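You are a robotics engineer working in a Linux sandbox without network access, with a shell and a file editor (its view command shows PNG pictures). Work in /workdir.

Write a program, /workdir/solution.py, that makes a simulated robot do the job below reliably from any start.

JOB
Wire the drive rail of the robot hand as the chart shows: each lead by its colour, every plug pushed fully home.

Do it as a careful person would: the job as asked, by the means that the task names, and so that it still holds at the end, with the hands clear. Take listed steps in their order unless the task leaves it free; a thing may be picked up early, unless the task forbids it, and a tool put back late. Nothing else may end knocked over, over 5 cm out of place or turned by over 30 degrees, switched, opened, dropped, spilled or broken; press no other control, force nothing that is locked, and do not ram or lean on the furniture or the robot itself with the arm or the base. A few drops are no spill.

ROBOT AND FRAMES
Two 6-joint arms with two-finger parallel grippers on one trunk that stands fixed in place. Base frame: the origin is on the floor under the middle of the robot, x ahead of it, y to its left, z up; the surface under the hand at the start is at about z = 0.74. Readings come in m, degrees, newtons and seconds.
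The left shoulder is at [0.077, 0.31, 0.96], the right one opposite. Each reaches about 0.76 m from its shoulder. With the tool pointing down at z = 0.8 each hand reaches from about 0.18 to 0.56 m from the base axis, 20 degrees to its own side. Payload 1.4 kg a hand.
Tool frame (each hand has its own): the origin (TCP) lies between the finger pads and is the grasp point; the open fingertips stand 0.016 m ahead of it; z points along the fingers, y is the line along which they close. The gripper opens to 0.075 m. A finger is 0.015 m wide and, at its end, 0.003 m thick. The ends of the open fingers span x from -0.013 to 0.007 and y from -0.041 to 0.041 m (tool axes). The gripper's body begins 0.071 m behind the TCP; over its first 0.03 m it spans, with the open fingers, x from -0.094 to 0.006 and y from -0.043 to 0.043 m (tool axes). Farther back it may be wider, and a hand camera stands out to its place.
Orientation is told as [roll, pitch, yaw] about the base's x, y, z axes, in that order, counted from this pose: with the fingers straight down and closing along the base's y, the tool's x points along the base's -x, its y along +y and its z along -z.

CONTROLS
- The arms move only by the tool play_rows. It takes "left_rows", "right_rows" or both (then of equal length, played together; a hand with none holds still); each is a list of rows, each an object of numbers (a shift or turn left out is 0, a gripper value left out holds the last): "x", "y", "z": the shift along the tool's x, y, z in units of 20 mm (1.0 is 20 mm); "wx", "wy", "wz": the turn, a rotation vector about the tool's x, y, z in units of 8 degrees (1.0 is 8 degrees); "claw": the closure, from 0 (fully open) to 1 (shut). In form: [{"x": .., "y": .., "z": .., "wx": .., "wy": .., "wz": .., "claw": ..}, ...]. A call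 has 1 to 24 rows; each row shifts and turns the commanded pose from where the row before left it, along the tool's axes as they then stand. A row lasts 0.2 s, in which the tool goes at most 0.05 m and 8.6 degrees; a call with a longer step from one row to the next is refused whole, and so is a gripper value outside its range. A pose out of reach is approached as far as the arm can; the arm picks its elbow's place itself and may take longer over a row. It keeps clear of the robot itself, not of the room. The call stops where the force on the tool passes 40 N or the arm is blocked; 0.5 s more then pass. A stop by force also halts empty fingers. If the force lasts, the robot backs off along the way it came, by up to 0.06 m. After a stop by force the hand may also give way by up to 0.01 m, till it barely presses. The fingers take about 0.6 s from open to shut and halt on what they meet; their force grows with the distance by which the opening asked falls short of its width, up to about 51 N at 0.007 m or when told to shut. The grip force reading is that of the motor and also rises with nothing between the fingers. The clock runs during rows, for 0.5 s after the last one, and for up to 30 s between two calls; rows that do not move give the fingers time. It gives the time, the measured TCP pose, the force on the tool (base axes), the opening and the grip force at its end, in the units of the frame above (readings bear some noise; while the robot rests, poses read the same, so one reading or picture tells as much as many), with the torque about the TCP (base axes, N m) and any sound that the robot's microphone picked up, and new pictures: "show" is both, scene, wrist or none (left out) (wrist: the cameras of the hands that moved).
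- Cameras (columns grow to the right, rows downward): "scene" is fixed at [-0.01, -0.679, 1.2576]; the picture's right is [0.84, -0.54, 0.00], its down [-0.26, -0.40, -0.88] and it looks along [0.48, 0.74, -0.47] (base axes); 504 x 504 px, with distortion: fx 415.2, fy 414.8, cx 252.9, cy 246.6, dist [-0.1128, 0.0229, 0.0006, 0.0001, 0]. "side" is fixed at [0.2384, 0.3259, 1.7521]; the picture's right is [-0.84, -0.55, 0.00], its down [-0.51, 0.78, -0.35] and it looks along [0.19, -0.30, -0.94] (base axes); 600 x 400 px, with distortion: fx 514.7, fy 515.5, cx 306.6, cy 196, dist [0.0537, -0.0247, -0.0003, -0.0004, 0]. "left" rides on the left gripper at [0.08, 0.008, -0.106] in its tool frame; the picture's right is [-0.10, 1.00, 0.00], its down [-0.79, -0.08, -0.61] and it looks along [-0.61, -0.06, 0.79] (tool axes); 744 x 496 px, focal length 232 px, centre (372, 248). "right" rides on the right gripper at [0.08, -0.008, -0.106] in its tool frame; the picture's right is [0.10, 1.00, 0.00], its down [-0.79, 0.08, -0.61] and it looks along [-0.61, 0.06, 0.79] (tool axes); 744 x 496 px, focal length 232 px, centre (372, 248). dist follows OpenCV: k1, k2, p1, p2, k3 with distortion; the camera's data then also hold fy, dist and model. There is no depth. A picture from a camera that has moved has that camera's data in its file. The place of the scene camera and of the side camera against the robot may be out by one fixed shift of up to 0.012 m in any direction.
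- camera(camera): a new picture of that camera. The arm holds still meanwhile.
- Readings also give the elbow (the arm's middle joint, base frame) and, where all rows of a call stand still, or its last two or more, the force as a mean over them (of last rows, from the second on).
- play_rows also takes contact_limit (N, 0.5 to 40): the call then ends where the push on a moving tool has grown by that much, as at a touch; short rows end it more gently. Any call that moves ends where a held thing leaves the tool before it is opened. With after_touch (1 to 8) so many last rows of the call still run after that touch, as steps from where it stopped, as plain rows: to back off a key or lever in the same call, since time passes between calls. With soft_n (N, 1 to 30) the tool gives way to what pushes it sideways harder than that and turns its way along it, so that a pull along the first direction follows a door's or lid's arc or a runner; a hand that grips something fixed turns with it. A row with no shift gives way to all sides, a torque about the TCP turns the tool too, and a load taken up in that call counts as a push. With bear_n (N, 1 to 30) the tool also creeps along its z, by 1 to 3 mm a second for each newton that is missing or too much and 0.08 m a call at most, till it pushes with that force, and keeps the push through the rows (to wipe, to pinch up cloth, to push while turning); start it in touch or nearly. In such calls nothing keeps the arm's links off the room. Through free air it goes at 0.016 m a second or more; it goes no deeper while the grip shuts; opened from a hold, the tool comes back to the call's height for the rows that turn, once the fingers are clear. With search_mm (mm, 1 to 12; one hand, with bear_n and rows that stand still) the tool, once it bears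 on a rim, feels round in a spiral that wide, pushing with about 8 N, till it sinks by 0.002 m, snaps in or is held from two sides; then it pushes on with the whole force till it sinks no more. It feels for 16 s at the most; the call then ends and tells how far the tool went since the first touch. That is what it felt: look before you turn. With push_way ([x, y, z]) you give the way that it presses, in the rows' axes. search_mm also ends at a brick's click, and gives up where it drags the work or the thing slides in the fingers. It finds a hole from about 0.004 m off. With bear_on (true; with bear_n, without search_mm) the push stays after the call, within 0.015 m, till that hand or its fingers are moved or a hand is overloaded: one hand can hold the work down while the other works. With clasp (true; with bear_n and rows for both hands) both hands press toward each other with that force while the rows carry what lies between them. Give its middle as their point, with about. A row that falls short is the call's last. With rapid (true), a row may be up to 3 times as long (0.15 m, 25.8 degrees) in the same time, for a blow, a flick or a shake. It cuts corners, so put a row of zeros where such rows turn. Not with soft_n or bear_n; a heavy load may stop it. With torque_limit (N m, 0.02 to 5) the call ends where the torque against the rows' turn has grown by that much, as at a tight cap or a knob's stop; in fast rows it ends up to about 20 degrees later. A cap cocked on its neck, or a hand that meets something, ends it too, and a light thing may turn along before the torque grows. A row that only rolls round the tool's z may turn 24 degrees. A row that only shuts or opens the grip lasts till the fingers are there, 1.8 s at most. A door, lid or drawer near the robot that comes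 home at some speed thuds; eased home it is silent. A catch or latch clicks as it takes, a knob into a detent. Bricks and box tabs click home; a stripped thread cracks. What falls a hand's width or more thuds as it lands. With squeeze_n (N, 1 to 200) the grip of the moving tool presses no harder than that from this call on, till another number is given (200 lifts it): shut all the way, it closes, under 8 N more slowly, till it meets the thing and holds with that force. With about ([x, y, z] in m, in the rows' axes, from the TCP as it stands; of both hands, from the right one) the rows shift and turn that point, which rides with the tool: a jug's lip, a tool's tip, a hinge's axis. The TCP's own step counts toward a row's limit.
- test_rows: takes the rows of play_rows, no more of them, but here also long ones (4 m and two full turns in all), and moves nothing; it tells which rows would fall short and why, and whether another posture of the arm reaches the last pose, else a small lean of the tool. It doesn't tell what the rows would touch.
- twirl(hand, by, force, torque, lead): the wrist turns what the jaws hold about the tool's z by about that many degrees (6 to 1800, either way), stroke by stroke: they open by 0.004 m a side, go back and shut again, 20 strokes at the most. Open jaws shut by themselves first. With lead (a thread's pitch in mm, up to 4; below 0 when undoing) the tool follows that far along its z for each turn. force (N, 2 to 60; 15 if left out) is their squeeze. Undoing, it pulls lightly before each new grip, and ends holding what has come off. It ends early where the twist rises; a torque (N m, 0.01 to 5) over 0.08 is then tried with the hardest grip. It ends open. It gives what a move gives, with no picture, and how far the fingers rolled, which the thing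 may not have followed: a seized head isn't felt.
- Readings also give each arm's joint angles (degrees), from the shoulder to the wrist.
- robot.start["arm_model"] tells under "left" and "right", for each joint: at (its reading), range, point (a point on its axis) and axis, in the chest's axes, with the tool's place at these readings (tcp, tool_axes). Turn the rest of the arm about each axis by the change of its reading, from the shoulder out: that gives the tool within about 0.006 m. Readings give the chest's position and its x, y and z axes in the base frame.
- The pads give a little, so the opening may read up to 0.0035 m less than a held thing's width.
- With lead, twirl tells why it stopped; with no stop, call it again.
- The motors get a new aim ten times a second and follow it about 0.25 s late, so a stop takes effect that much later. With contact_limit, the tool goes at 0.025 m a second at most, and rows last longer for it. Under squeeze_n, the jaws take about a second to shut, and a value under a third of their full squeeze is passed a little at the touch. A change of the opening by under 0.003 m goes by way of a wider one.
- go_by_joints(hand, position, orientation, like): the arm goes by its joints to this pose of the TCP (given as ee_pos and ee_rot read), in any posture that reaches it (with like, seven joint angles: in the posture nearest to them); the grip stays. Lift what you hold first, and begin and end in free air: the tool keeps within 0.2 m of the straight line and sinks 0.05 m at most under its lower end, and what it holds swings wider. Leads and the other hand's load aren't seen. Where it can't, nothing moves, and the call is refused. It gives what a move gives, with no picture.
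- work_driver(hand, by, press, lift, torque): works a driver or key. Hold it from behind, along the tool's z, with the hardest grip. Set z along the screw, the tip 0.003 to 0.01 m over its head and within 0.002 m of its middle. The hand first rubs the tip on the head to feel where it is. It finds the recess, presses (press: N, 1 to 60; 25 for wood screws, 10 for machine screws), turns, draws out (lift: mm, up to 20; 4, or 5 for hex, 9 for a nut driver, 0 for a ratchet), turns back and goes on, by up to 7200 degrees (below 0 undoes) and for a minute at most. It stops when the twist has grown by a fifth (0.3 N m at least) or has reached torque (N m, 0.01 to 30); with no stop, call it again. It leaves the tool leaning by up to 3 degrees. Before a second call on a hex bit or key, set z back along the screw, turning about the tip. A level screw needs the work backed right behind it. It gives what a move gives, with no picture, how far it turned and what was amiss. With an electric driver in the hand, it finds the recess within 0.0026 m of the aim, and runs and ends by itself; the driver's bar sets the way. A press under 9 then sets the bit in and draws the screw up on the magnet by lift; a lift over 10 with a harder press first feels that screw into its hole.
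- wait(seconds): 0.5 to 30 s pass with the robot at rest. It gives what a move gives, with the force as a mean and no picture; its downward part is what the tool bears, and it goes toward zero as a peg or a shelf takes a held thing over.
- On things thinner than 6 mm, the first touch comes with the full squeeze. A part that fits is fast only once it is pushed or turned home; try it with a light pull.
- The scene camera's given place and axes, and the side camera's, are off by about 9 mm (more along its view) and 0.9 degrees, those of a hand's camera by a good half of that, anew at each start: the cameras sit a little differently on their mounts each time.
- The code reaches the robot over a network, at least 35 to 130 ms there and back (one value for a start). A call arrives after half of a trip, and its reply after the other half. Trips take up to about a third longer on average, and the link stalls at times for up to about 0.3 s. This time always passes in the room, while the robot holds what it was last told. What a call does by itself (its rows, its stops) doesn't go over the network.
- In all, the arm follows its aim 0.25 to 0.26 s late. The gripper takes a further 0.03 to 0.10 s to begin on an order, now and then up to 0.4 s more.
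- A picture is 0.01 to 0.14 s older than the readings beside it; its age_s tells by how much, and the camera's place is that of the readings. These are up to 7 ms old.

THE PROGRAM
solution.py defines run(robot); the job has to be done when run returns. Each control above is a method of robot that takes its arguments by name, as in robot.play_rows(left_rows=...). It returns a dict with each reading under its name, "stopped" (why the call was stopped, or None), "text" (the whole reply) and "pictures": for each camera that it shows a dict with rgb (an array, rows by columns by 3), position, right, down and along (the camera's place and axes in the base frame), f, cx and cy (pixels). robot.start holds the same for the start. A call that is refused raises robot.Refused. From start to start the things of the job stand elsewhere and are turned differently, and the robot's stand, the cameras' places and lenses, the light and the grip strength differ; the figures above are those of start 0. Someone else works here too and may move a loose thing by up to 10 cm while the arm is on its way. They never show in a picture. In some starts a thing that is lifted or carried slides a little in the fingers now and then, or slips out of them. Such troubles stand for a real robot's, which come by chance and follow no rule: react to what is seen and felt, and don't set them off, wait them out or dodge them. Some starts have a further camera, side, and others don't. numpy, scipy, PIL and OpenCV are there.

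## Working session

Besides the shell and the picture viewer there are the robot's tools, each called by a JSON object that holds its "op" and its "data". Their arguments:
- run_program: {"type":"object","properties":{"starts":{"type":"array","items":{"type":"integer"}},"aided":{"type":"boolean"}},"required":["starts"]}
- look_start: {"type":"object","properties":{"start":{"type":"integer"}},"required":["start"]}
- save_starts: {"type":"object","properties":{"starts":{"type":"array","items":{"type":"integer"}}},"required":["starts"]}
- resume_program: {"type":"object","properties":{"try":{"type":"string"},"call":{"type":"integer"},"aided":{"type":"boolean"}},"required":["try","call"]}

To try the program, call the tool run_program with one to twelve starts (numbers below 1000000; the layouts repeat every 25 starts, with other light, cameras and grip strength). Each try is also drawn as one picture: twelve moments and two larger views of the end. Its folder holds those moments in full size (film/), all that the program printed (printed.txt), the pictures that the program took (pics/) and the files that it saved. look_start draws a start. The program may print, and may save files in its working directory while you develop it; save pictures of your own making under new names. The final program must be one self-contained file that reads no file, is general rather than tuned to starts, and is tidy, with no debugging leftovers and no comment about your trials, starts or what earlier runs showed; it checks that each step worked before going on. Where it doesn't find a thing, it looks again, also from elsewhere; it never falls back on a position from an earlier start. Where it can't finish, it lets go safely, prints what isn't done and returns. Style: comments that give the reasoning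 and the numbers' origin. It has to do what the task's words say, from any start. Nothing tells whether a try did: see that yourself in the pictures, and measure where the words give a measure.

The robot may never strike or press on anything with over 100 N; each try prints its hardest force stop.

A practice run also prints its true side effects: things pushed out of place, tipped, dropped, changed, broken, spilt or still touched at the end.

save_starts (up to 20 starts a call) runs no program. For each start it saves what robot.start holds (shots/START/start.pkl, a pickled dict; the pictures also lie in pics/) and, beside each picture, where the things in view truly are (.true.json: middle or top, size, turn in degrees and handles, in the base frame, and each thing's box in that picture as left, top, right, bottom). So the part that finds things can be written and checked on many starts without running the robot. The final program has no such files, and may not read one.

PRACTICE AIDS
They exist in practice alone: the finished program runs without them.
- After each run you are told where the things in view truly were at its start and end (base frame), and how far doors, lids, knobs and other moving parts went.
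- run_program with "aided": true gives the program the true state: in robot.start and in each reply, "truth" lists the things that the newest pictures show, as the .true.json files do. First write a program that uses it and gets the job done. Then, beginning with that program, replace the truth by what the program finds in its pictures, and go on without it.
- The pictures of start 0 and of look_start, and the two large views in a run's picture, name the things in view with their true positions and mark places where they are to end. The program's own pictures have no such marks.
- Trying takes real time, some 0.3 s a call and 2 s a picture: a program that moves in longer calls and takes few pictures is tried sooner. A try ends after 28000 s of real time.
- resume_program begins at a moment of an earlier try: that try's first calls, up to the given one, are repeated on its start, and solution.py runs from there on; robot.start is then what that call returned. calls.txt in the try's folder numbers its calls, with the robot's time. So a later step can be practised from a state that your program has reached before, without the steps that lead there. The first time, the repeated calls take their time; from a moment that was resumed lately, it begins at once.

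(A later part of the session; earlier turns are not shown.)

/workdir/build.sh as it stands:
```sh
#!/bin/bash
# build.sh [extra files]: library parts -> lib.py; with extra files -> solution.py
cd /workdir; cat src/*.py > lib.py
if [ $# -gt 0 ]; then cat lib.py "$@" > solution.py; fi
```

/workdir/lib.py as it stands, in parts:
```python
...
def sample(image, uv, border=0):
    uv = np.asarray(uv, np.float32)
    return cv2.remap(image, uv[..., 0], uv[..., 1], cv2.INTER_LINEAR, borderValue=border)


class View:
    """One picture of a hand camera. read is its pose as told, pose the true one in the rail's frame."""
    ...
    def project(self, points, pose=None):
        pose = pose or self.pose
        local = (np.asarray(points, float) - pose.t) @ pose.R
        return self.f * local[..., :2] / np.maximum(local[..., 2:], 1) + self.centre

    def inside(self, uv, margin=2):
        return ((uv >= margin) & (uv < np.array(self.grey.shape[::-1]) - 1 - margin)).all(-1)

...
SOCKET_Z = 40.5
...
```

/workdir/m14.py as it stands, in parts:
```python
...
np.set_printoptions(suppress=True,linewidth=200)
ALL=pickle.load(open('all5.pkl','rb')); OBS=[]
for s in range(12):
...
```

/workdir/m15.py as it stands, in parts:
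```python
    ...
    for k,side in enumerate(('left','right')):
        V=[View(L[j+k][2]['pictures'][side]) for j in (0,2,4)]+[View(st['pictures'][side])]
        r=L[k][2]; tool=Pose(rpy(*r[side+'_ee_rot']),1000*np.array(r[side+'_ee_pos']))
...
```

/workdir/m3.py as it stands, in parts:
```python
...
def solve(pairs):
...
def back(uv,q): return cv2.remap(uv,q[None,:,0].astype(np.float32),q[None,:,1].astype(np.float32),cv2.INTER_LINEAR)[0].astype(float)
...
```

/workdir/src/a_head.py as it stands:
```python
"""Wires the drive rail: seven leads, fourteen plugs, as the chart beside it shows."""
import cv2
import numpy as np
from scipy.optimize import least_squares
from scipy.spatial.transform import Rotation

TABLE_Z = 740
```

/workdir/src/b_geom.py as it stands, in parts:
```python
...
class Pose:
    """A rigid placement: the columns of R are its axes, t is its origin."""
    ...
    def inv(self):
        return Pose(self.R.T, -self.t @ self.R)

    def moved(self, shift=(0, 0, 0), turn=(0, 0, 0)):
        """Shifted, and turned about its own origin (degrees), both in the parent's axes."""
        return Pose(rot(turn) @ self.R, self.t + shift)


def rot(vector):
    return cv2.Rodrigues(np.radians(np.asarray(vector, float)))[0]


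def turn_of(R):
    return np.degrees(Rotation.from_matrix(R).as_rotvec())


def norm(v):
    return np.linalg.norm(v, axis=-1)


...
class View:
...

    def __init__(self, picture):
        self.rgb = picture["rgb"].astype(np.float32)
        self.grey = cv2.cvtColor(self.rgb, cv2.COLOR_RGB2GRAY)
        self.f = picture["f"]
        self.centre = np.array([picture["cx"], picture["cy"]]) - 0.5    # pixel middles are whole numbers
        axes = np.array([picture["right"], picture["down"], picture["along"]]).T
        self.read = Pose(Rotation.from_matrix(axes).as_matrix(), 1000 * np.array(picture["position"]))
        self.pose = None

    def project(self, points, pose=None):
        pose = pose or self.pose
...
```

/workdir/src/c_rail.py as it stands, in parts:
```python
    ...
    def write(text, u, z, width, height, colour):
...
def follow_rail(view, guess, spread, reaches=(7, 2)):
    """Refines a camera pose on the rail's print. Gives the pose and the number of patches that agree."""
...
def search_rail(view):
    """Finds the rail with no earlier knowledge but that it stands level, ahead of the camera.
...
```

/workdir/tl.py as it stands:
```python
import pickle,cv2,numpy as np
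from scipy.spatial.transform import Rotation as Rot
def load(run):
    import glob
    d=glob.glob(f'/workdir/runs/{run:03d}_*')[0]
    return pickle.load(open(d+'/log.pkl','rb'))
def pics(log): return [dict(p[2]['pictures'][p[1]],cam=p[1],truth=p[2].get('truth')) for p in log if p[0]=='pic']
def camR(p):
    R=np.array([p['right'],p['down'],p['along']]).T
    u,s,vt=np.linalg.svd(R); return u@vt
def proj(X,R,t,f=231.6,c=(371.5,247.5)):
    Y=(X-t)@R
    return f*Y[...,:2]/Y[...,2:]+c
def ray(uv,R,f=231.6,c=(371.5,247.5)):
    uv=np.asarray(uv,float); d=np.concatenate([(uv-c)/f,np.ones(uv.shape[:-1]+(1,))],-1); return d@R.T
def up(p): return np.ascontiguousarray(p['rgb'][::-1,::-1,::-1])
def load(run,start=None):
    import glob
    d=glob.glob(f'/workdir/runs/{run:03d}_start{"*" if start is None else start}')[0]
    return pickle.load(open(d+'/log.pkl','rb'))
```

View /workdir/v/a.png

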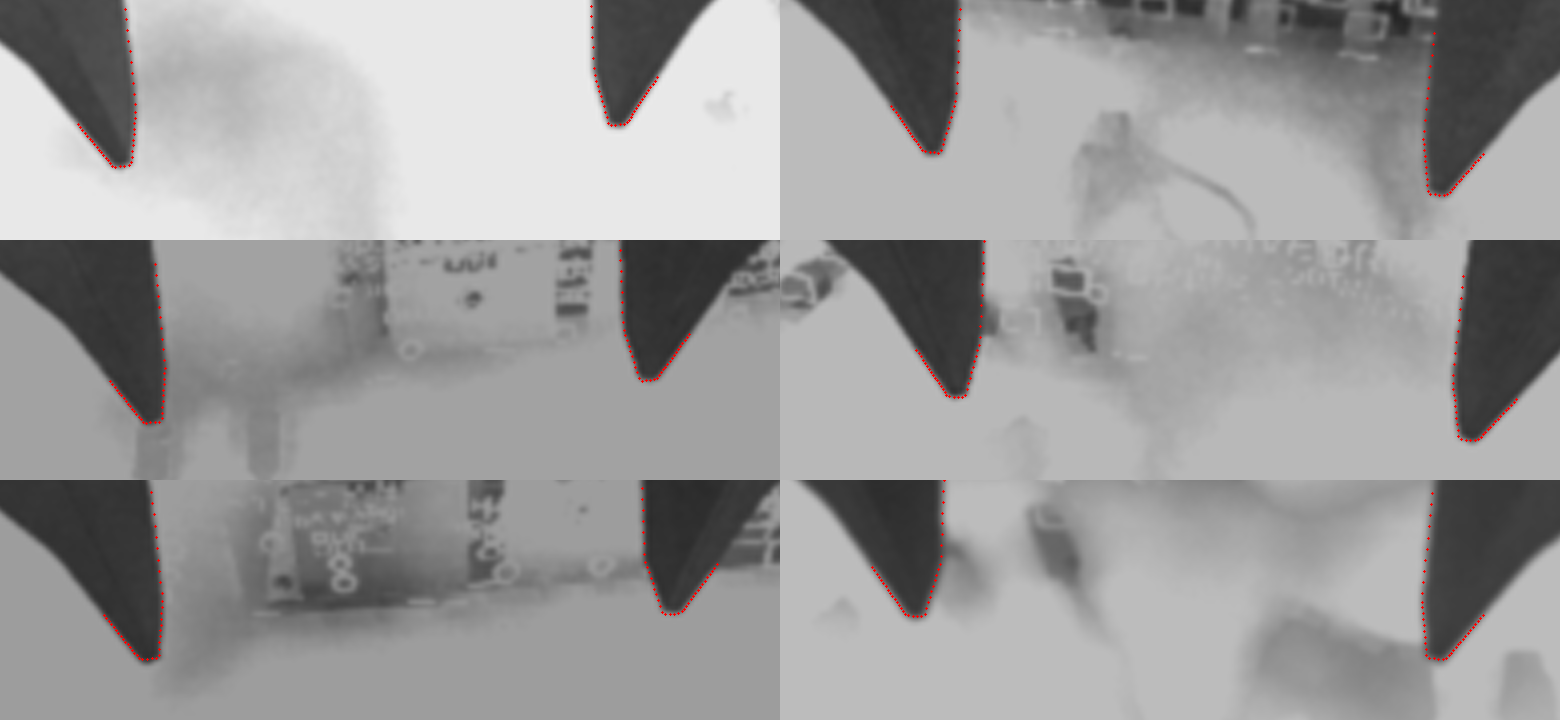

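```bash
cd /workdir
cat > m16.py <<'E'
from lib import *
import tl,pickle,json,glob
np.set_printoptions(suppress=True,linewidth=200)
ALL=pickle.load(open('all5.pkl','rb'))
import matplotlib
E
cat > m16.py <<'E'
from lib import *
import tl,pickle
np.set_printoptions(suppress=True,linewidth=200)
ALL=pickle.load(open('all5.pkl','rb'))
H=np.zeros((200,720)); rows=[]
for s in range(12):
    L=[l for l in tl.load(5,s) if l[0]=='pic']; line=''
    for k,side in enumerate(('left','right')):
        for j,(read,pose,n,J) in zip((0,2,4,6),ALL[s,side]):
            v=View(L[j+k][2]['pictures'][side]); v.pose=pose
            x,y=np.mgrid[-5:-260:-1,60:-760:-1]; uv=v.project(np.stack([x,y,0*x+3],-1)); ok=v.inside(uv)&(uv[...,1]<205)
            im=sample(cv2.GaussianBlur(v.rgb,(0,0),.6),uv); wb=np.median(im[ok],0)
            hsv=cv2.cvtColor(np.float32(im/wb*.7),cv2.COLOR_RGB2HSV)[ok]
            np.add.at(H,(np.clip(hsv[:,1]*200,0,199).astype(int),((hsv[:,0]+30)%360*2).astype(int)%720),1)
            if j==0: line+=f'{np.round(wb)} '
    print(line,end='|')
im=cv2.applyColorMap(np.uint8(np.clip(np.log1p(H)*30,0,255)),cv2.COLORMAP_JET); im=cv2.resize(im,None,fx=2,fy=2,interpolation=0)
for h in range(0,330,30): cv2.putText(im,str(h),((h+30)*4,395),0,.5,(255,255,255),1); im[::4,(h+30)*4]=255
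for s in range(1,10): im[s*40,::4]=255
cv2.imwrite('v/a.png',im)
E
python3 m16.py
```

```text
[174. 147. 115.] [152. 136. 109.] |[130. 113.  94.] [139. 111.  85.] |[126. 113.  90.] [139. 119.  93.] |[140. 127. 108.] [131. 123. 105.] |[149. 123.  98.] [120. 115. 100.] |[149. 132. 108.] [182. 161. 133.] |[155. 139. 112.] [181. 161. 131.] |[136. 123.  99.] [134. 133. 115.] |[196. 171. 132.] [115. 104.  83.] |[148. 127. 101.] [160. 142. 114.] |[162. 148. 118.] [163. 150. 120.] |[131. 119.  96.] [136. 126. 103.] |
```

View /workdir/v/a.png

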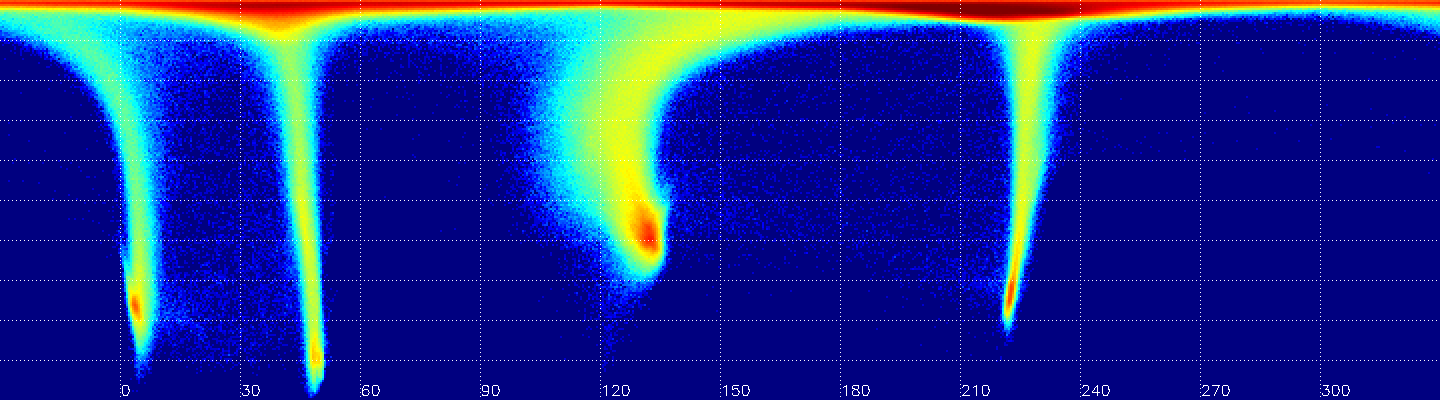

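```bash
cd /workdir
python3 - <<'E'
s=open('/workdir/src/b_geom.py').read()
s=s.replace('''    def __init__(self, picture):
        self.rgb = picture["rgb"].astype(np.float32)
''','''    def __init__(self, picture, white=(1, 1, 1)):
        self.rgb = picture["rgb"] / np.float32(white)
''').replace('''        self.pose = None
''','''        self.pose = None
        self.tints = {}
''')
s+='''
    def tint(self, colour):
        """How much of this lead's colour each pixel has, 0 to 1. Shade changes neither hue nor saturation."""
        if not self.tints:
            hue, saturation, value = cv2.split(cv2.cvtColor(cv2.GaussianBlur(self.rgb, (0, 0), 0.6),
                                                            cv2.COLOR_RGB2HSV))
            saturation *= value / np.maximum(value, 35)     # in the dark, noise passes for colour
            for name, (middle, half, full) in HUES.items():
                near = np.clip((half - abs((hue - middle + 180) % 360 - 180)) / 6 + 0.5, 0, 1)
                self.tints[name] = near * np.clip((saturation - 0.08) / (full - 0.08), 0, 1)
        return self.tints[colour]
'''
open('/workdir/src/b_geom.py','w').write(s)
E
cat >> src/a_head.py <<'E'
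# Hue, half the width of its range, and saturation of each lead, with the table taken as white.
HUES = {"red": (0, 20, 0.72), "yellow": (44, 16, 0.82), "green": (128, 32, 0.54), "blue": (224, 18, 0.68)}
E
cat > src/d_plug.py <<'E'

# ---------------------------------------------------------------- plugs

# A plug's frame: the origin is the middle of its body's front, x points along the nose, z up.
BODY, BOOT, AXIS_Z, CORD = 26, 10, 7, 1.9      # lengths, the axis' height when it lies, the cord's radius
NOSE = {"red": 10, "yellow": 14, "blue": 14, "green": 13}
WIDTH = {"red": 13.5, "yellow": 13.5, "blue": 13.5, "green": 15.7}


def ring(x, radius):
    angle = np.linspace(0, 2 * np.pi, 24, endpoint=False)
    return np.c_[np.full(24, x), radius * np.cos(angle), radius * np.sin(angle)]


def body_points(colour):
    """Points whose hull is the body: a rounded 26 x 15.7 x 14 box for the bus, else a rounded cylinder."""
    arc = np.radians([0, 45, 90])
    if colour != "green":
        return np.vstack([ring(side * (BODY / 2 - 1.2 + 1.2 * np.sin(a)) - BODY / 2,
                               WIDTH[colour] / 2 - 1.2 + 1.2 * np.cos(a)) for side in (-1, 1) for a in arc])
    corner = np.array([(np.cos(a) * np.cos(b), np.sin(a) * np.cos(b), np.sin(b)) for a in arc for b in arc])
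    corner = np.array([BODY / 2, WIDTH[colour] / 2, AXIS_Z]) - 1.8 + 1.8 * corner
    return np.vstack([corner * signs for signs in np.mgrid[-1:2:2, -1:2:2, -1:2:2].reshape(3, -1).T]) - [BODY / 2, 0, 0]


BODIES = {colour: body_points(colour) for colour in HUES}
BOOT_POINTS = np.vstack([ring(-BODY, 3.8), ring(-BODY - BOOT, 2.5)])


def outline(view, colour, pose):
    """Points (in the plug's frame) along the plug's outline in this view, and the outward normals there."""
    parts = []
    for points in (BODIES[colour], BOOT_POINTS):
        uv = view.project(pose(points)).astype(np.float32)
        hull = cv2.convexHull(uv, returnPoints=False)[:, 0]
        hull = np.r_[hull, hull[0]]
        steps = np.diff(uv[hull], axis=0)
        run = np.r_[0, np.cumsum(norm(steps))]
        at = np.linspace(0, run[-1], int(np.clip(run[-1], 16, 130)), endpoint=False)
        side = np.searchsorted(run, at, "right") - 1
        on = np.transpose([np.interp(at, run, c) for c in points[hull].T])
        parts.append((on, steps[side, ::-1] * [1, -1] / norm(steps[side])[:, None], uv[hull]))
    points, normals = [], []
    for (on, normal, _), (_, _, other) in zip(parts, parts[::-1]):
        free = np.array([cv2.pointPolygonTest(other, tuple(p), True) < -1 for p in view.project(pose(on))])
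        free &= on[:, 0] > 0.2 - BODY - BOOT        # the boot's end runs on into the cord
        points.append(on[free])
        normals.append(normal[free])
    return np.vstack(points), np.vstack(normals)


def colour_edges(view, colour, uv, normals, reach):
    """Where the colour ends along each normal, within reach pixels; gives the places and which were found."""
    along = np.arange(-reach - 3, reach + 3.01, 0.5)
    line = uv[:, None] + along[:, None] * normals[:, None]
    total = np.cumsum(sample(view.tint(colour), line), 1)
    k = np.arange(6, len(along) - 6)
    drop = (total[:, k - 1] - total[:, k - 6] - total[:, k + 5] + total[:, k]) / 5
    best = k[(drop - 0.1 * (along[k] / reach) ** 2).argmax(1)]
    # Between pixels: the share of the inner colour in the mix, summed across the edge.
    cut = sample(view.rgb, line)[np.arange(len(uv))[:, None], best[:, None] + np.arange(-4, 5)]
    inner, outer = cut[:, :1], cut[:, -1:]
    share = np.clip(((cut - outer) * (inner - outer)).sum(2) / (norm(inner - outer) ** 2 + 1e-3), 0, 1)
    place = along[best] - 2.25 + 0.5 * share.sum(1)
    return uv + place[:, None] * normals, (drop.max(1) > 0.4) & view.inside(line).all(1)


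def fit_plug(views, colour, guess, spread, reaches=(6, 4, 2.5, 1.5, 1.5)):
    """Fits the plug's outline. spread: the trust in the guess (3 x mm, 3 x degrees, in the plug's axes).

    Gives the pose and the share of the outline that lies on an edge of the colour.
    """
    weight = 1 / np.array(spread, float)
    middle = Pose(t=(BODY / 2, 0, 0))       # turning about the body's middle keeps shifts and turns apart
    x, share = np.zeros(6), 0

    def placed(x):
        return guess * middle.inv() * Pose(rot(x[3:]), x[:3]) * middle

    for reach in reaches:
        marks, count = [], 0
        for view in views:
            points, normals = outline(view, colour, placed(x))
            edges, found = colour_edges(view, colour, view.project(placed(x)(points)), normals, reach)
            marks.append((view, points[found], normals[found], edges[found]))
            count += len(points)

        def misses(x):
            pose = placed(x)
            return np.concatenate([((v.project(pose(p)) - e) * n).sum(1) for v, p, n, e in marks])

        for _ in range(3):
            miss = misses(x)
            slope = np.array([(misses(x + step) - miss) / 0.01 for step in 0.01 * np.eye(6)]).T
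            trust = 1 / (1 + (miss / (0.3 * reach)) ** 2) / 0.8 ** 2    # neighbouring points err alike
            x -= np.linalg.solve(slope.T * trust @ slope + np.diag(weight ** 2),
                                 slope.T @ (trust * miss) + weight ** 2 * x)
        share = (abs(misses(x)) < 0.8).sum() / count
    return placed(x), share
E
cat > src/f_hand.py <<'E'

# ---------------------------------------------------------------- the hands

FINGERS_DOWN = np.diag([-1.0, 1.0, -1.0])
OPENING = 75
# The outline of a finger's end (tool x, outward from its pad, tool z), from the front slope round to the back.
FINGER_END = np.array([(-16.7, 0, 4), (-4.4, 0, 16), (6, 0, 16), (6, 2.7, 16), (5.6, 5.2, 4)])


def tool_axes(pitch, yaw=0):
    """The tool's axes with the fingers leaning ahead by pitch degrees."""
    return rot((0, 0, yaw)) @ rot((0, -pitch, 0)) @ FINGERS_DOWN


class Hand:
    """One arm. Its readings are off by constant joint offsets, which the pictures of the rail reveal."""

    def __init__(self, robot, side):
        self.robot, self.side = robot, side
        self.model = robot.start["arm_model"][side]
        self.chest = 1000 * np.array(robot.start["chest position"])
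        self.take(robot.start)
        self.mount = self.read.inv() * View(robot.start["pictures"][side]).read    # camera in the tool, as told
        self.lens = self.mount      # the same as seen from the fingertips
        self.errors = np.zeros(12)  # six joint offsets, the mount's shift and turn
        self.base = Pose()          # the base frame in the rail's frame
        self.rest = np.zeros(6)     # what the last picture showed beyond these errors
        self.white = (1, 1, 1)

    def take(self, reply):
        self.reply = reply
        turn = Rotation.from_euler("xyz", reply[self.side + "_ee_rot"], degrees=True).as_matrix()
        self.read = Pose(turn @ FINGERS_DOWN, 1000 * np.array(reply[self.side + "_ee_pos"]))
        self.width = 1000 * reply[self.side + "_grip_width"]
        self.force = np.array(reply[self.side + "_ft_force"])
        self.joints = []            # a point on each joint's axis and that axis, as they stand now
        link = Pose(t=self.chest)
        for angle, at, point, axis in zip(reply[self.side + "_joint angles"], self.model["at"],
                                          1000 * np.array(self.model["point"]), np.array(self.model["axis"])):
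            if axis.any():
                self.joints.append((link(point), link.R @ axis))
                turn = rot(axis * (angle - at))
                link = link * Pose(turn, point - turn @ point)

    def camera_by_joints(self, read, joints, base, errors):
        pose = read * Pose(rot(errors[9:]), errors[6:9])
        for (point, axis), offset in zip(joints[::-1], errors[5::-1]):
            turn = rot(axis * offset)
            pose = Pose(turn, point - turn @ point) * pose
        return base * pose

    @property
    def pose(self):
        """The true TCP in the rail's frame."""
        camera = self.camera_by_joints(self.read * self.mount, self.joints, self.base, self.errors)
        return camera.moved(self.rest[:3], self.rest[3:]) * self.lens.inv()

    def look(self):
        """A picture, placed by the rail's print where that shows, else by the joints."""
        view = View(self.robot.camera(camera=self.side)["pictures"][self.side], self.white)
        guess = self.camera_by_joints(view.read, self.joints, self.base, self.errors)
        view.pose, view.agree = follow_rail(view, guess, (2, 0.4))
        if view.agree >= 8:
            self.rest = np.r_[view.pose.t - guess.t, turn_of(view.pose.R @ guess.R.T)]
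        else:
            view.pose = guess.moved(self.rest[:3], self.rest[3:])
        return view

    def find_fingers(self, views):
        """Places the camera against the open fingers: they are dark in all views, the ground behind is not."""
        view = views[0]
        grey = np.max([v.grey for v in views], 0)
        points, normals = [], []
        for side in (1, -1):
            corners = FINGER_END * [1, side, 1] + [0, side * OPENING / 2, 0]
            for a, b, count in zip(corners, corners[1:], (10, 10, 4, 16)):
                step = np.diff(view.project([a, b], self.mount), axis=0)[0]
                points += [a + (b - a) * (k + 0.5) / count for k in range(count)]
                normals += [side * step[::-1] * [1, -1] / norm(step)] * count
        points, normals = np.array(points), np.array(normals)
        ground = np.median(sample(grey, view.project(points[None], self.mount) + 20 * normals))
        grey = cv2.GaussianBlur(np.minimum(grey, ground), (0, 0), 0.7)
        shift = np.zeros(3)
        for step, count, gap in ((1, 13, 1.5), (0.25, 6, 1), (0.08, 4, 1)):
            shifts = shift + step * np.mgrid[(slice(-count, count + 1),) * 3].reshape(3, -1).T
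            uv = view.project(points - shifts[:, None], self.mount)
            shift = shifts[(sample(grey, uv + gap * normals) - sample(grey, uv - gap * normals)).mean(1).argmax()]
        self.lens = self.mount.moved(shift)

    def rows(self, path, step=25, turn=7, count=None):
        """Rows through the poses of path (rail's frame), at most step mm and turn degrees each."""
        rows, here, axes = [], self.pose, self.read.R
        for goal in path:
            shift, spin = (goal.t - here.t) @ self.base.R, turn_of(goal.R @ here.R.T) @ self.base.R
            n = count or int(max(1, np.ceil(norm(shift) / step), np.ceil(norm(spin) / turn)))
            for _ in range(n):
                rows.append(dict(zip(("x", "y", "z", "wx", "wy", "wz"),
                                     map(float, np.r_[shift @ axes / 20, spin @ axes / 8] / n))))
                axes = rot(spin / n) @ axes
            here = goal
        return rows

    def play(self, rows, **options):
        """Plays rows, 24 a call; gives the reason for a stop, or None."""
        for first in range(0, len(rows), 24):
            self.take(self.robot.play_rows(**{self.side + "_rows": rows[first:first + 24]}, **options))
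            if self.reply["stopped"]:
                return self.reply["stopped"]
        return None

    def move(self, *path, step=25, opening=None, **options):
        rows = self.rows(path, step)
        if opening is not None:
            rows[0]["claw"] = 1 - opening / OPENING
        return self.play(rows, **options)

    def settle(self, goal, within=0.7, tries=5):
        """Friction leaves the arm up to 2 mm short, so the rest is asked for again until it is there."""
        for _ in range(tries):
            if norm(goal.t - self.pose.t) < within and norm(turn_of(goal.R @ self.pose.R.T)) < 0.8:
                break
            if self.move(goal):
                break

    def grip(self, opening, **options):
        self.play([{"claw": 1 - opening / OPENING}], **options)


def calibrate(hands, sightings):
    """Fits the base's place and each arm's errors to sightings: (hand, its joints, a placed view)."""
    def parts(x):
        return Pose(rot((0, 0, x[3])), x[:3]), dict(zip(hands, x[4:].reshape(-1, 12)))

    # Sizes of the errors: the task names up to 6 degrees at the hand with only some mm, so most of it
    # is in the wrist, and 5 mm and half a degree for the mount.
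    usual = np.tile([1, 1, 1, 3, 3, 3, 4, 4, 4, 0.5, 0.5, 0.5], len(hands))

    def misses(x):
        base, errors = parts(x)
        out = [x[4:] / usual, [(x[2] + TABLE_Z) / 5]]
        for hand, joints, view in sightings:
            pose = hand.camera_by_joints(view.read, joints, base, errors[hand])
            out += [(pose.t - view.pose.t) / 0.7, turn_of(pose.R @ view.pose.R.T) / 0.15]
        return np.concatenate(out)

    view = sightings[0][2]
    fit = least_squares(misses, np.r_[view.pose.t - view.read.t, np.zeros(1 + 12 * len(hands))], diff_step=None)
    base, errors = parts(fit.x)
    for hand in hands:
        hand.base, hand.errors, hand.rest = base, errors[hand], np.zeros(6)


def table_white(view):
    """The table's colour before the rail, scaled to a mean of one."""
    x, y = np.mgrid[-20:-200:-4, 0:-700:-4]
    uv = view.project(np.stack([x, y, 0 * x], -1))
    colour = np.median(sample(view.rgb, uv)[view.inside(uv) & (uv[..., 1] < 200)], 0)
    return colour / colour.mean()


def find_bearings(robot):
    """Finds the rail and calibrates both arms on it. Gives the hands, or None if the rail isn't found."""
    hands = [Hand(robot, "left"), Hand(robot, "right")]
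    fingers = {hand: [View(robot.start["pictures"][hand.side])] for hand in hands}
    sightings = []
    # In the base frame: x, the left hand's y, z and the lean. The right hand keeps 400 mm beside it.
    for x, y, z, pitch in ((400, 220, 890, 35), (400, 340, 860, 30), (310, 380, 920, 8), (310, 220, 930, 8),
                           (310, 70, 920, 8), (400, 100, 860, 30)):
        goals = [hand.base * Pose(tool_axes(pitch), (x, y - 400 * k, z)) for k, hand in enumerate(hands)]
        count = max(len(hand.rows([goal], 40)) for hand, goal in zip(hands, goals))
        rows = {hand.side + "_rows": hand.rows([goal], count=count) + [{"claw": 0}]
                for hand, goal in zip(hands, goals)}
        reply = robot.play_rows(**rows, show="wrist")
        for hand in hands:
            hand.take(reply)
            view = View(reply["pictures"][hand.side])
            fingers[hand].append(view)
            guess = hand.camera_by_joints(view.read, hand.joints, hand.base, hand.errors)
            view.pose, agree = follow_rail(view, guess, (8, 2), (9, 6, 2))
            if agree < 20:
                view.pose, agree = search_rail(view)
            if agree >= 20:
                view.pose, agree = follow_rail(view, view.pose, (20, 4), (2,))
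                sightings.append((hand, hand.joints, view))
        if sightings:
            calibrate(hands, sightings)
    for hand in hands:
        views = [view for owner, _, view in sightings if owner is hand]
        if len(views) < 2:
            return None
        hand.white = table_white(max(views, key=lambda v: v.pose.t[2]))
        hand.find_fingers(fingers[hand])
    return hands
E
cat > dbg.py <<'E'

# ---- development only
import pickle
np.set_printoptions(suppress=True, linewidth=200, precision=1)
LOG = []
def ang(P): return Rotation.from_matrix(P.R).as_euler('xyz', degrees=True)
def tang(P): return Rotation.from_matrix(P.R @ FINGERS_DOWN).as_euler('xyz', degrees=True)
def draw(view, colour, pose, name, size=(110, 90), k=4, extra=()):
    im = cv2.resize(np.clip((view.rgb/255)**.75*280, 0, 255).astype(np.uint8), None, fx=k, fy=k, interpolation=cv2.INTER_CUBIC)
    pts, _ = outline(view, colour, pose)
    for p in view.project(pose(pts[::2])): cv2.circle(im, tuple(np.round(p*k+(k-1)/2).astype(int)), 1, (255, 0, 255), -1)
    cv2.drawMarker(im, tuple(np.round(view.project(pose([NOSE[colour], 0, 0]))*k+(k-1)/2).astype(int)), (255, 255, 255), 0, 8)
    for e in extra: cv2.drawMarker(im, tuple(np.round(view.project(e)*k+(k-1)/2).astype(int)), (0, 255, 255), 1, 8)
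    c = view.project(pose([-10, 0, 0])); x0 = int(np.clip(c[0]-size[0]/2, 0, 744-size[0]))*k; y0 = int(np.clip(c[1]-size[1]/2, 0, 496-size[1]))*k
    im = im[y0:y0+size[1]*k, x0:x0+size[0]*k][::-1, ::-1, ::-1].copy()
    cv2.putText(im, name, (4, 14), 0, .5, (255, 255, 255), 1)
    LOG.append(im); cv2.imwrite(f'd{len(LOG):03d}.png', im)
E
cat > exp4.py <<'E'
def truth_plugs(hand):
    out=[]
    for t in hand.reply['truth']:
        if 'plug' in t['name']:
            c=t['name'].split()[0]; L=BODY+BOOT+NOSE[c]
            out.append((c,hand.base*Pose(rot((0,0,t['yaw']+90)),1000*np.array(t['centre']))*Pose(t=(L/2-NOSE[c],0,0))))
    return out
def say(h,s): print(f"{h.reply['time_s']:.0f} {s}: pose {h.pose.t} {tang(h.pose)} read {h.read.t} F {h.force} w {h.width:.1f} rest {h.rest} {h.reply['stopped'] or ''}")
def one(h,colour,plug,u,mode):
    PITCH=35
    yaw=ang(plug)[2]
    heel=np.array([6,0,16.])
    def grasp(plug,lift):
        R=tool_axes(PITCH,ang(plug)[2]); p=plug([-20,0,0]); p[2]=lift
        return Pose(R,p-R@heel)
    h.move(h.pose.moved((0,0,max(0,110-h.pose.t[2]))),grasp(plug,100),opening=30)
    h.move(grasp(plug,25)); v=h.look(); say(h,'hover')
    p2,sh=fit_plug([v],colour,plug,(5,5,.7,1,1.5,8)); print(' plug',plug.t,p2.t,ang(p2),sh,v.agree); draw(v,colour,p2,'hover'); plug=p2
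    h.settle(grasp(plug,8)); v=h.look(); say(h,'low')
    p2,sh=fit_plug([v],colour,plug,(5,5,.7,1,1.5,8)); print(' plug',p2.t,ang(p2),sh,v.agree); draw(v,colour,p2,'low'); plug=p2
    h.settle(grasp(plug,1.5)); say(h,'down'); print(' heel',h.pose(heel))
    h.grip(0); say(h,'shut'); v=h.look()
    p2,sh=fit_plug([v],colour,plug,(1,3,.7,1,2,4)); print(' plug',p2.t,ang(p2),sh,v.agree); draw(v,colour,p2,'shut'); held=h.pose.inv()*p2
    def hold(name):
        nonlocal held
        v=h.look(); p,sh=fit_plug([v],colour,h.pose*held,(.7,1,1.5,1,4,1),(3,2,1.5,1.5)); held=h.pose.inv()*p
        say(h,name); print('  plug',p.t,ang(p),'tip',p([NOSE[colour],0,0])-[0,-u,SOCKET_Z],'held',held.t,ang(Pose(tool_axes(PITCH))*held),f'{sh:.2f}',v.agree); draw(v,colour,p,name,extra=[(0,-u,SOCKET_Z)])
    h.move(h.pose.moved((0,0,35)),step=12); hold('lifted')
    at=lambda gap: Pose(t=(-NOSE[colour]-gap,-u,SOCKET_Z))*held.inv()
    h.move(at(30),step=15); hold('before')
    h.settle(at(4)); hold('near')
    for i in range(3):
        h.move(at(3)); say(h,'  step'); print('    off',at(3).t-h.pose.t)
    hold('near2')
    if mode=='plain':
        for i in range(7):
            h.play(h.rows([h.pose.moved((3.5,0,0))])+[{},{}]); hold(f'push{i}'); print('   ',[l for l in h.reply['text'].split('\n') if not l.startswith(('left','right','chest','time'))])
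    else:
        way=list(map(float,np.array([1,0,0])@h.base.R@h.read.R))
        h.play([{}]*5,bear_n=18,search_mm=3,push_way=way); print('   ',[l for l in h.reply['text'].split('\n') if not l.startswith(('left','right','chest','time'))]); hold('searched')
    h.grip(21); hold('open')
    h.move(h.pose.moved((-25,0,25)),h.pose.moved((-60,0,70)))
    v=h.look(); p,sh=fit_plug([v],colour,Pose(t=(0,-u,SOCKET_Z)),(5,.3,.3,1,1,1)); print('  end',p.t,sh); draw(v,colour,p,'end')
def run(robot):
    L,R=find_bearings(robot)
    print(L.base.t,ang(L.base),L.errors,L.lens.t-L.mount.t,L.white,R.errors,R.lens.t-R.mount.t)
    L.take(robot.start|{k:v for k,v in L.reply.items() if k!='truth'}); P=truth_plugs(L)
    one(L,*P[4],151,'plain')
    L.move(Pose(tool_axes(30),(-150,0,150)))
    one(R,*P[9],427,'search')
    robot.camera(camera='scene')
E
./build.sh dbg.py exp4.py; python3 -c "import solution"; cat > sheet.py <<'E'
import sys,glob,cv2,numpy as np
# sheet.py run start first last [cols] [scale]
a=sys.argv; d=sorted(glob.glob(f'runs/{int(a[1]):03d}_start{a[2]}'))[0]
ims=[cv2.imread(f) for f in sorted(glob.glob(d+'/d[0-9]*.png'))[int(a[3])-1:int(a[4])]]
c=int(a[5]) if len(a)>5 else 5; s=float(a[6]) if len(a)>6 else .8
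ims=[cv2.resize(i,(int(440*s),int(360*s)),interpolation=cv2.INTER_AREA) for i in ims]
while len(ims)%c: ims.append(ims[0]*0)
cv2.imwrite('v/a.png',np.vstack([np.hstack(ims[i:i+c]) for i in range(0,len(ims),c)]))
E
```

```text
(no output)
```

{"op": "run_program", "data": {"starts": [4], "aided": true}}

```text
start 4: the program ran to its end; ended at 98 s after 84 calls; force stops 0; side effects: none; picture: runs/006_start4/film.png
truly, at the start (base frame, m): red lead middle [0.348, 0.41, 0.743]; red plug middle [0.456, 0.429, 0.747], turned -93.0 degrees; red plug middle [0.453, 0.381, 0.747], turned -93.0 degrees; yellow lead middle [0.275, 0.216, 0.743]; yellow plug middle [0.374, 0.248, 0.747], turned -85.0 degrees; yellow plug middle [0.378, 0.201, 0.747], turned -85.0 degrees; blue lead middle [0.325, 0.116, 0.743]; blue plug middle [0.418, 0.149, 0.747], turned -85.0 degrees; blue plug middle [0.422, 0.101, 0.747], turned -84.0 degrees; green lead middle [0.354, 0.034, 0.743]; green plug middle [0.441, 0.048, 0.747], turned -97.0 degrees; green plug middle [0.436, 0.001, 0.747], turned -97.0 degrees; green lead middle [0.282, -0.083, 0.743]; green plug middle [0.368, -0.062, 0.747], turned -92.0 degrees; green plug middle [0.366, -0.11, 0.747], turned -92.0 degrees; green lead middle [0.326, -0.185, 0.743]
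truly, at the end (base frame, m): red lead middle [0.348, 0.41, 0.743]; red plug middle [0.456, 0.429, 0.747], turned -93.0 degrees; red plug middle [0.453, 0.381, 0.747], turned -93.0 degrees; yellow lead middle [0.275, 0.216, 0.743]; yellow plug middle [0.374, 0.248, 0.747], turned -85.0 degrees; yellow plug middle [0.378, 0.201, 0.747], turned -85.0 degrees; blue lead middle [0.362, 0.199, 0.744]; blue plug middle [0.47, 0.231, 0.747], turned -90.0 degrees; blue plug middle [0.427, 0.105, 0.747], turned -130.0 degrees; green lead middle [0.354, 0.034, 0.743]; green plug middle [0.441, 0.048, 0.747], turned -97.0 degrees; green plug middle [0.436, 0.001, 0.747], turned -96.0 degrees; green lead middle [0.389, -0.022, 0.749]; green plug middle [0.468, -0.051, 0.747], turned -123.0 degrees; green plug middle [0.468, -0.042, 0.761], turned -91.0 degrees; green lead middle [0.326, -0.185, 0.743]
.1  0.1] 
 heel [-136.  -494.8    1.1]
65 shut: pose [-140.5 -495.1   17.6] [ -0.1 -35.2  -1.2] read [ 352.8 -103.6  759. ] F [ 1.5 -0.2  2.4] w 15.1 rest [ 2.2 -0.3 -1.  -0.1  0.1  0.1] 
 plug [-115.9 -495.6    6.8] [ 0.6 -1.4 -1.3] 0.7522935779816514 36
67 lifted: pose [-141.9 -496.8   50.4] [ -0.3 -34.9  -1.2] read [ 351.4 -105.2  792.2] F [ 0.1  0.6 -4.2] w 15.1 rest [ 2.  -0.5 -1.2 -0.1  0.2  0. ] 
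  plug [-118.3 -497.1   39.1] [-0.1 -0.7 -0.8] tip [-105.3  -70.3   -1.2] held [-13.    0.4  22.8] [ 0.2 -0.8  0.6] 0.72 42
69 before: pose [ -66.1 -426.1   55.6] [  0.4 -34.4  -1. ] read [427.2 -34.4 797. ] F [-2.7 -4.4  0.7] w 15.1 rest [ 2.6 -1.1 -0.1 -0.1  0.1 -0. ] 
  plug [ -42.3 -426.2   44.2] [ 1.1 -0.5 -0.3] tip [-29.3   0.7   3.8] held [-13.2   0.2  22.8] [ 0.8 -1.1  0.5] 0.83 37
73 near: pose [ -42.6 -427.6   50.6] [ -1.3 -33.6   0.6] read [451.3 -36.1 792.5] F [ 4.7  3.1 -2.3] w 15.1 rest [ 2.3 -1.4 -0.1 -0.2  0.2 -0. ] 
  plug [ -19.3 -427.3   38.8] [-0.2 -3.9  0.4] tip [-6.3 -0.2 -0.8] held [-12.9   0.6  22.8] [ 0.9 -5.3  0.4] 0.77 32
74   step: pose [ -36.5 -426.1   55.9] [ -0.7 -30.4  -0.4] read [457.4 -34.6 797.9] F [-5.7 -3.6  1.1] w 15.1 rest [ 2.3 -1.4 -0.1 -0.2  0.2 -0. ] 
    off [-2.  -1.2 -2. ]
75   step: pose [ -38.3 -427.    53.8] [ -1.2 -29.7  -0. ] read [455.7 -35.5 795.8] F [-4.9 -4.9  1.2] w 15.1 rest [ 2.3 -1.4 -0.1 -0.2  0.2 -0. ] 
    off [-0.3 -0.3  0. ]
76   step: pose [ -39.4 -427.5   53. ] [ -1.1 -29.3   0.2] read [454.6 -36.  795. ] F [-0.6 -0.1 -0.7] w 15.1 rest [ 2.3 -1.4 -0.1 -0.2  0.2 -0. ] 
    off [0.8 0.2 0.9]
76 near2: pose [ -40.7 -425.6   53.7] [ -1.1 -29.4   0.3] read [454.6 -36.  795. ] F [-0.6 -0.1 -0.7] w 15.1 rest [ 0.9  0.1  0.4 -0.1  0.1  0.2] 
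  plug [ -18.4 -425.8   40.7] [ 0.1  0.3 -0.3] tip [-5.4  1.2  0.2] held [-13.1   0.1  22.3] [ 1.  -5.3 -0.1] 0.81 30
    ['the right tool went since the first touch: [0.0011, -0.0014, 0.0072]']
94 searched: pose [ -28.1 -427.3   62.5] [ -0.  -14.9   2.7] read [473.1 -42.4 805.4] F [-5.6 12.1 -6.3] w 14.9 rest [-3.3  2.9  0.4 -0.   0.9  0.7] 
  plug [  -9.8 -426.3   44.5] [ 1.1 16.4  3.2] tip [2.7 1.4 0.3] held [-13.1   0.2  22.1] [ 0.9 -3.7  0.4] 0.88 30
96 open: pose [ -25.2 -428.2   64.9] [  0.5 -15.3   1.9] read [474.5 -42.5 807.8] F [-10.6   7.2  -2.7] w 20.6 rest [-2.4  2.8 -0.2 -0.   0.6  0.4] 
  plug [  -6.8 -427.2   47. ] [ 1.5 16.   2.5] tip [5.7 0.4 2.9] held [-13.1   0.2  22.1] [ 0.9 -3.7  0.4] 0.00 15
  end [  -0.7 -427.1   40.5] 0.06422018348623854
```

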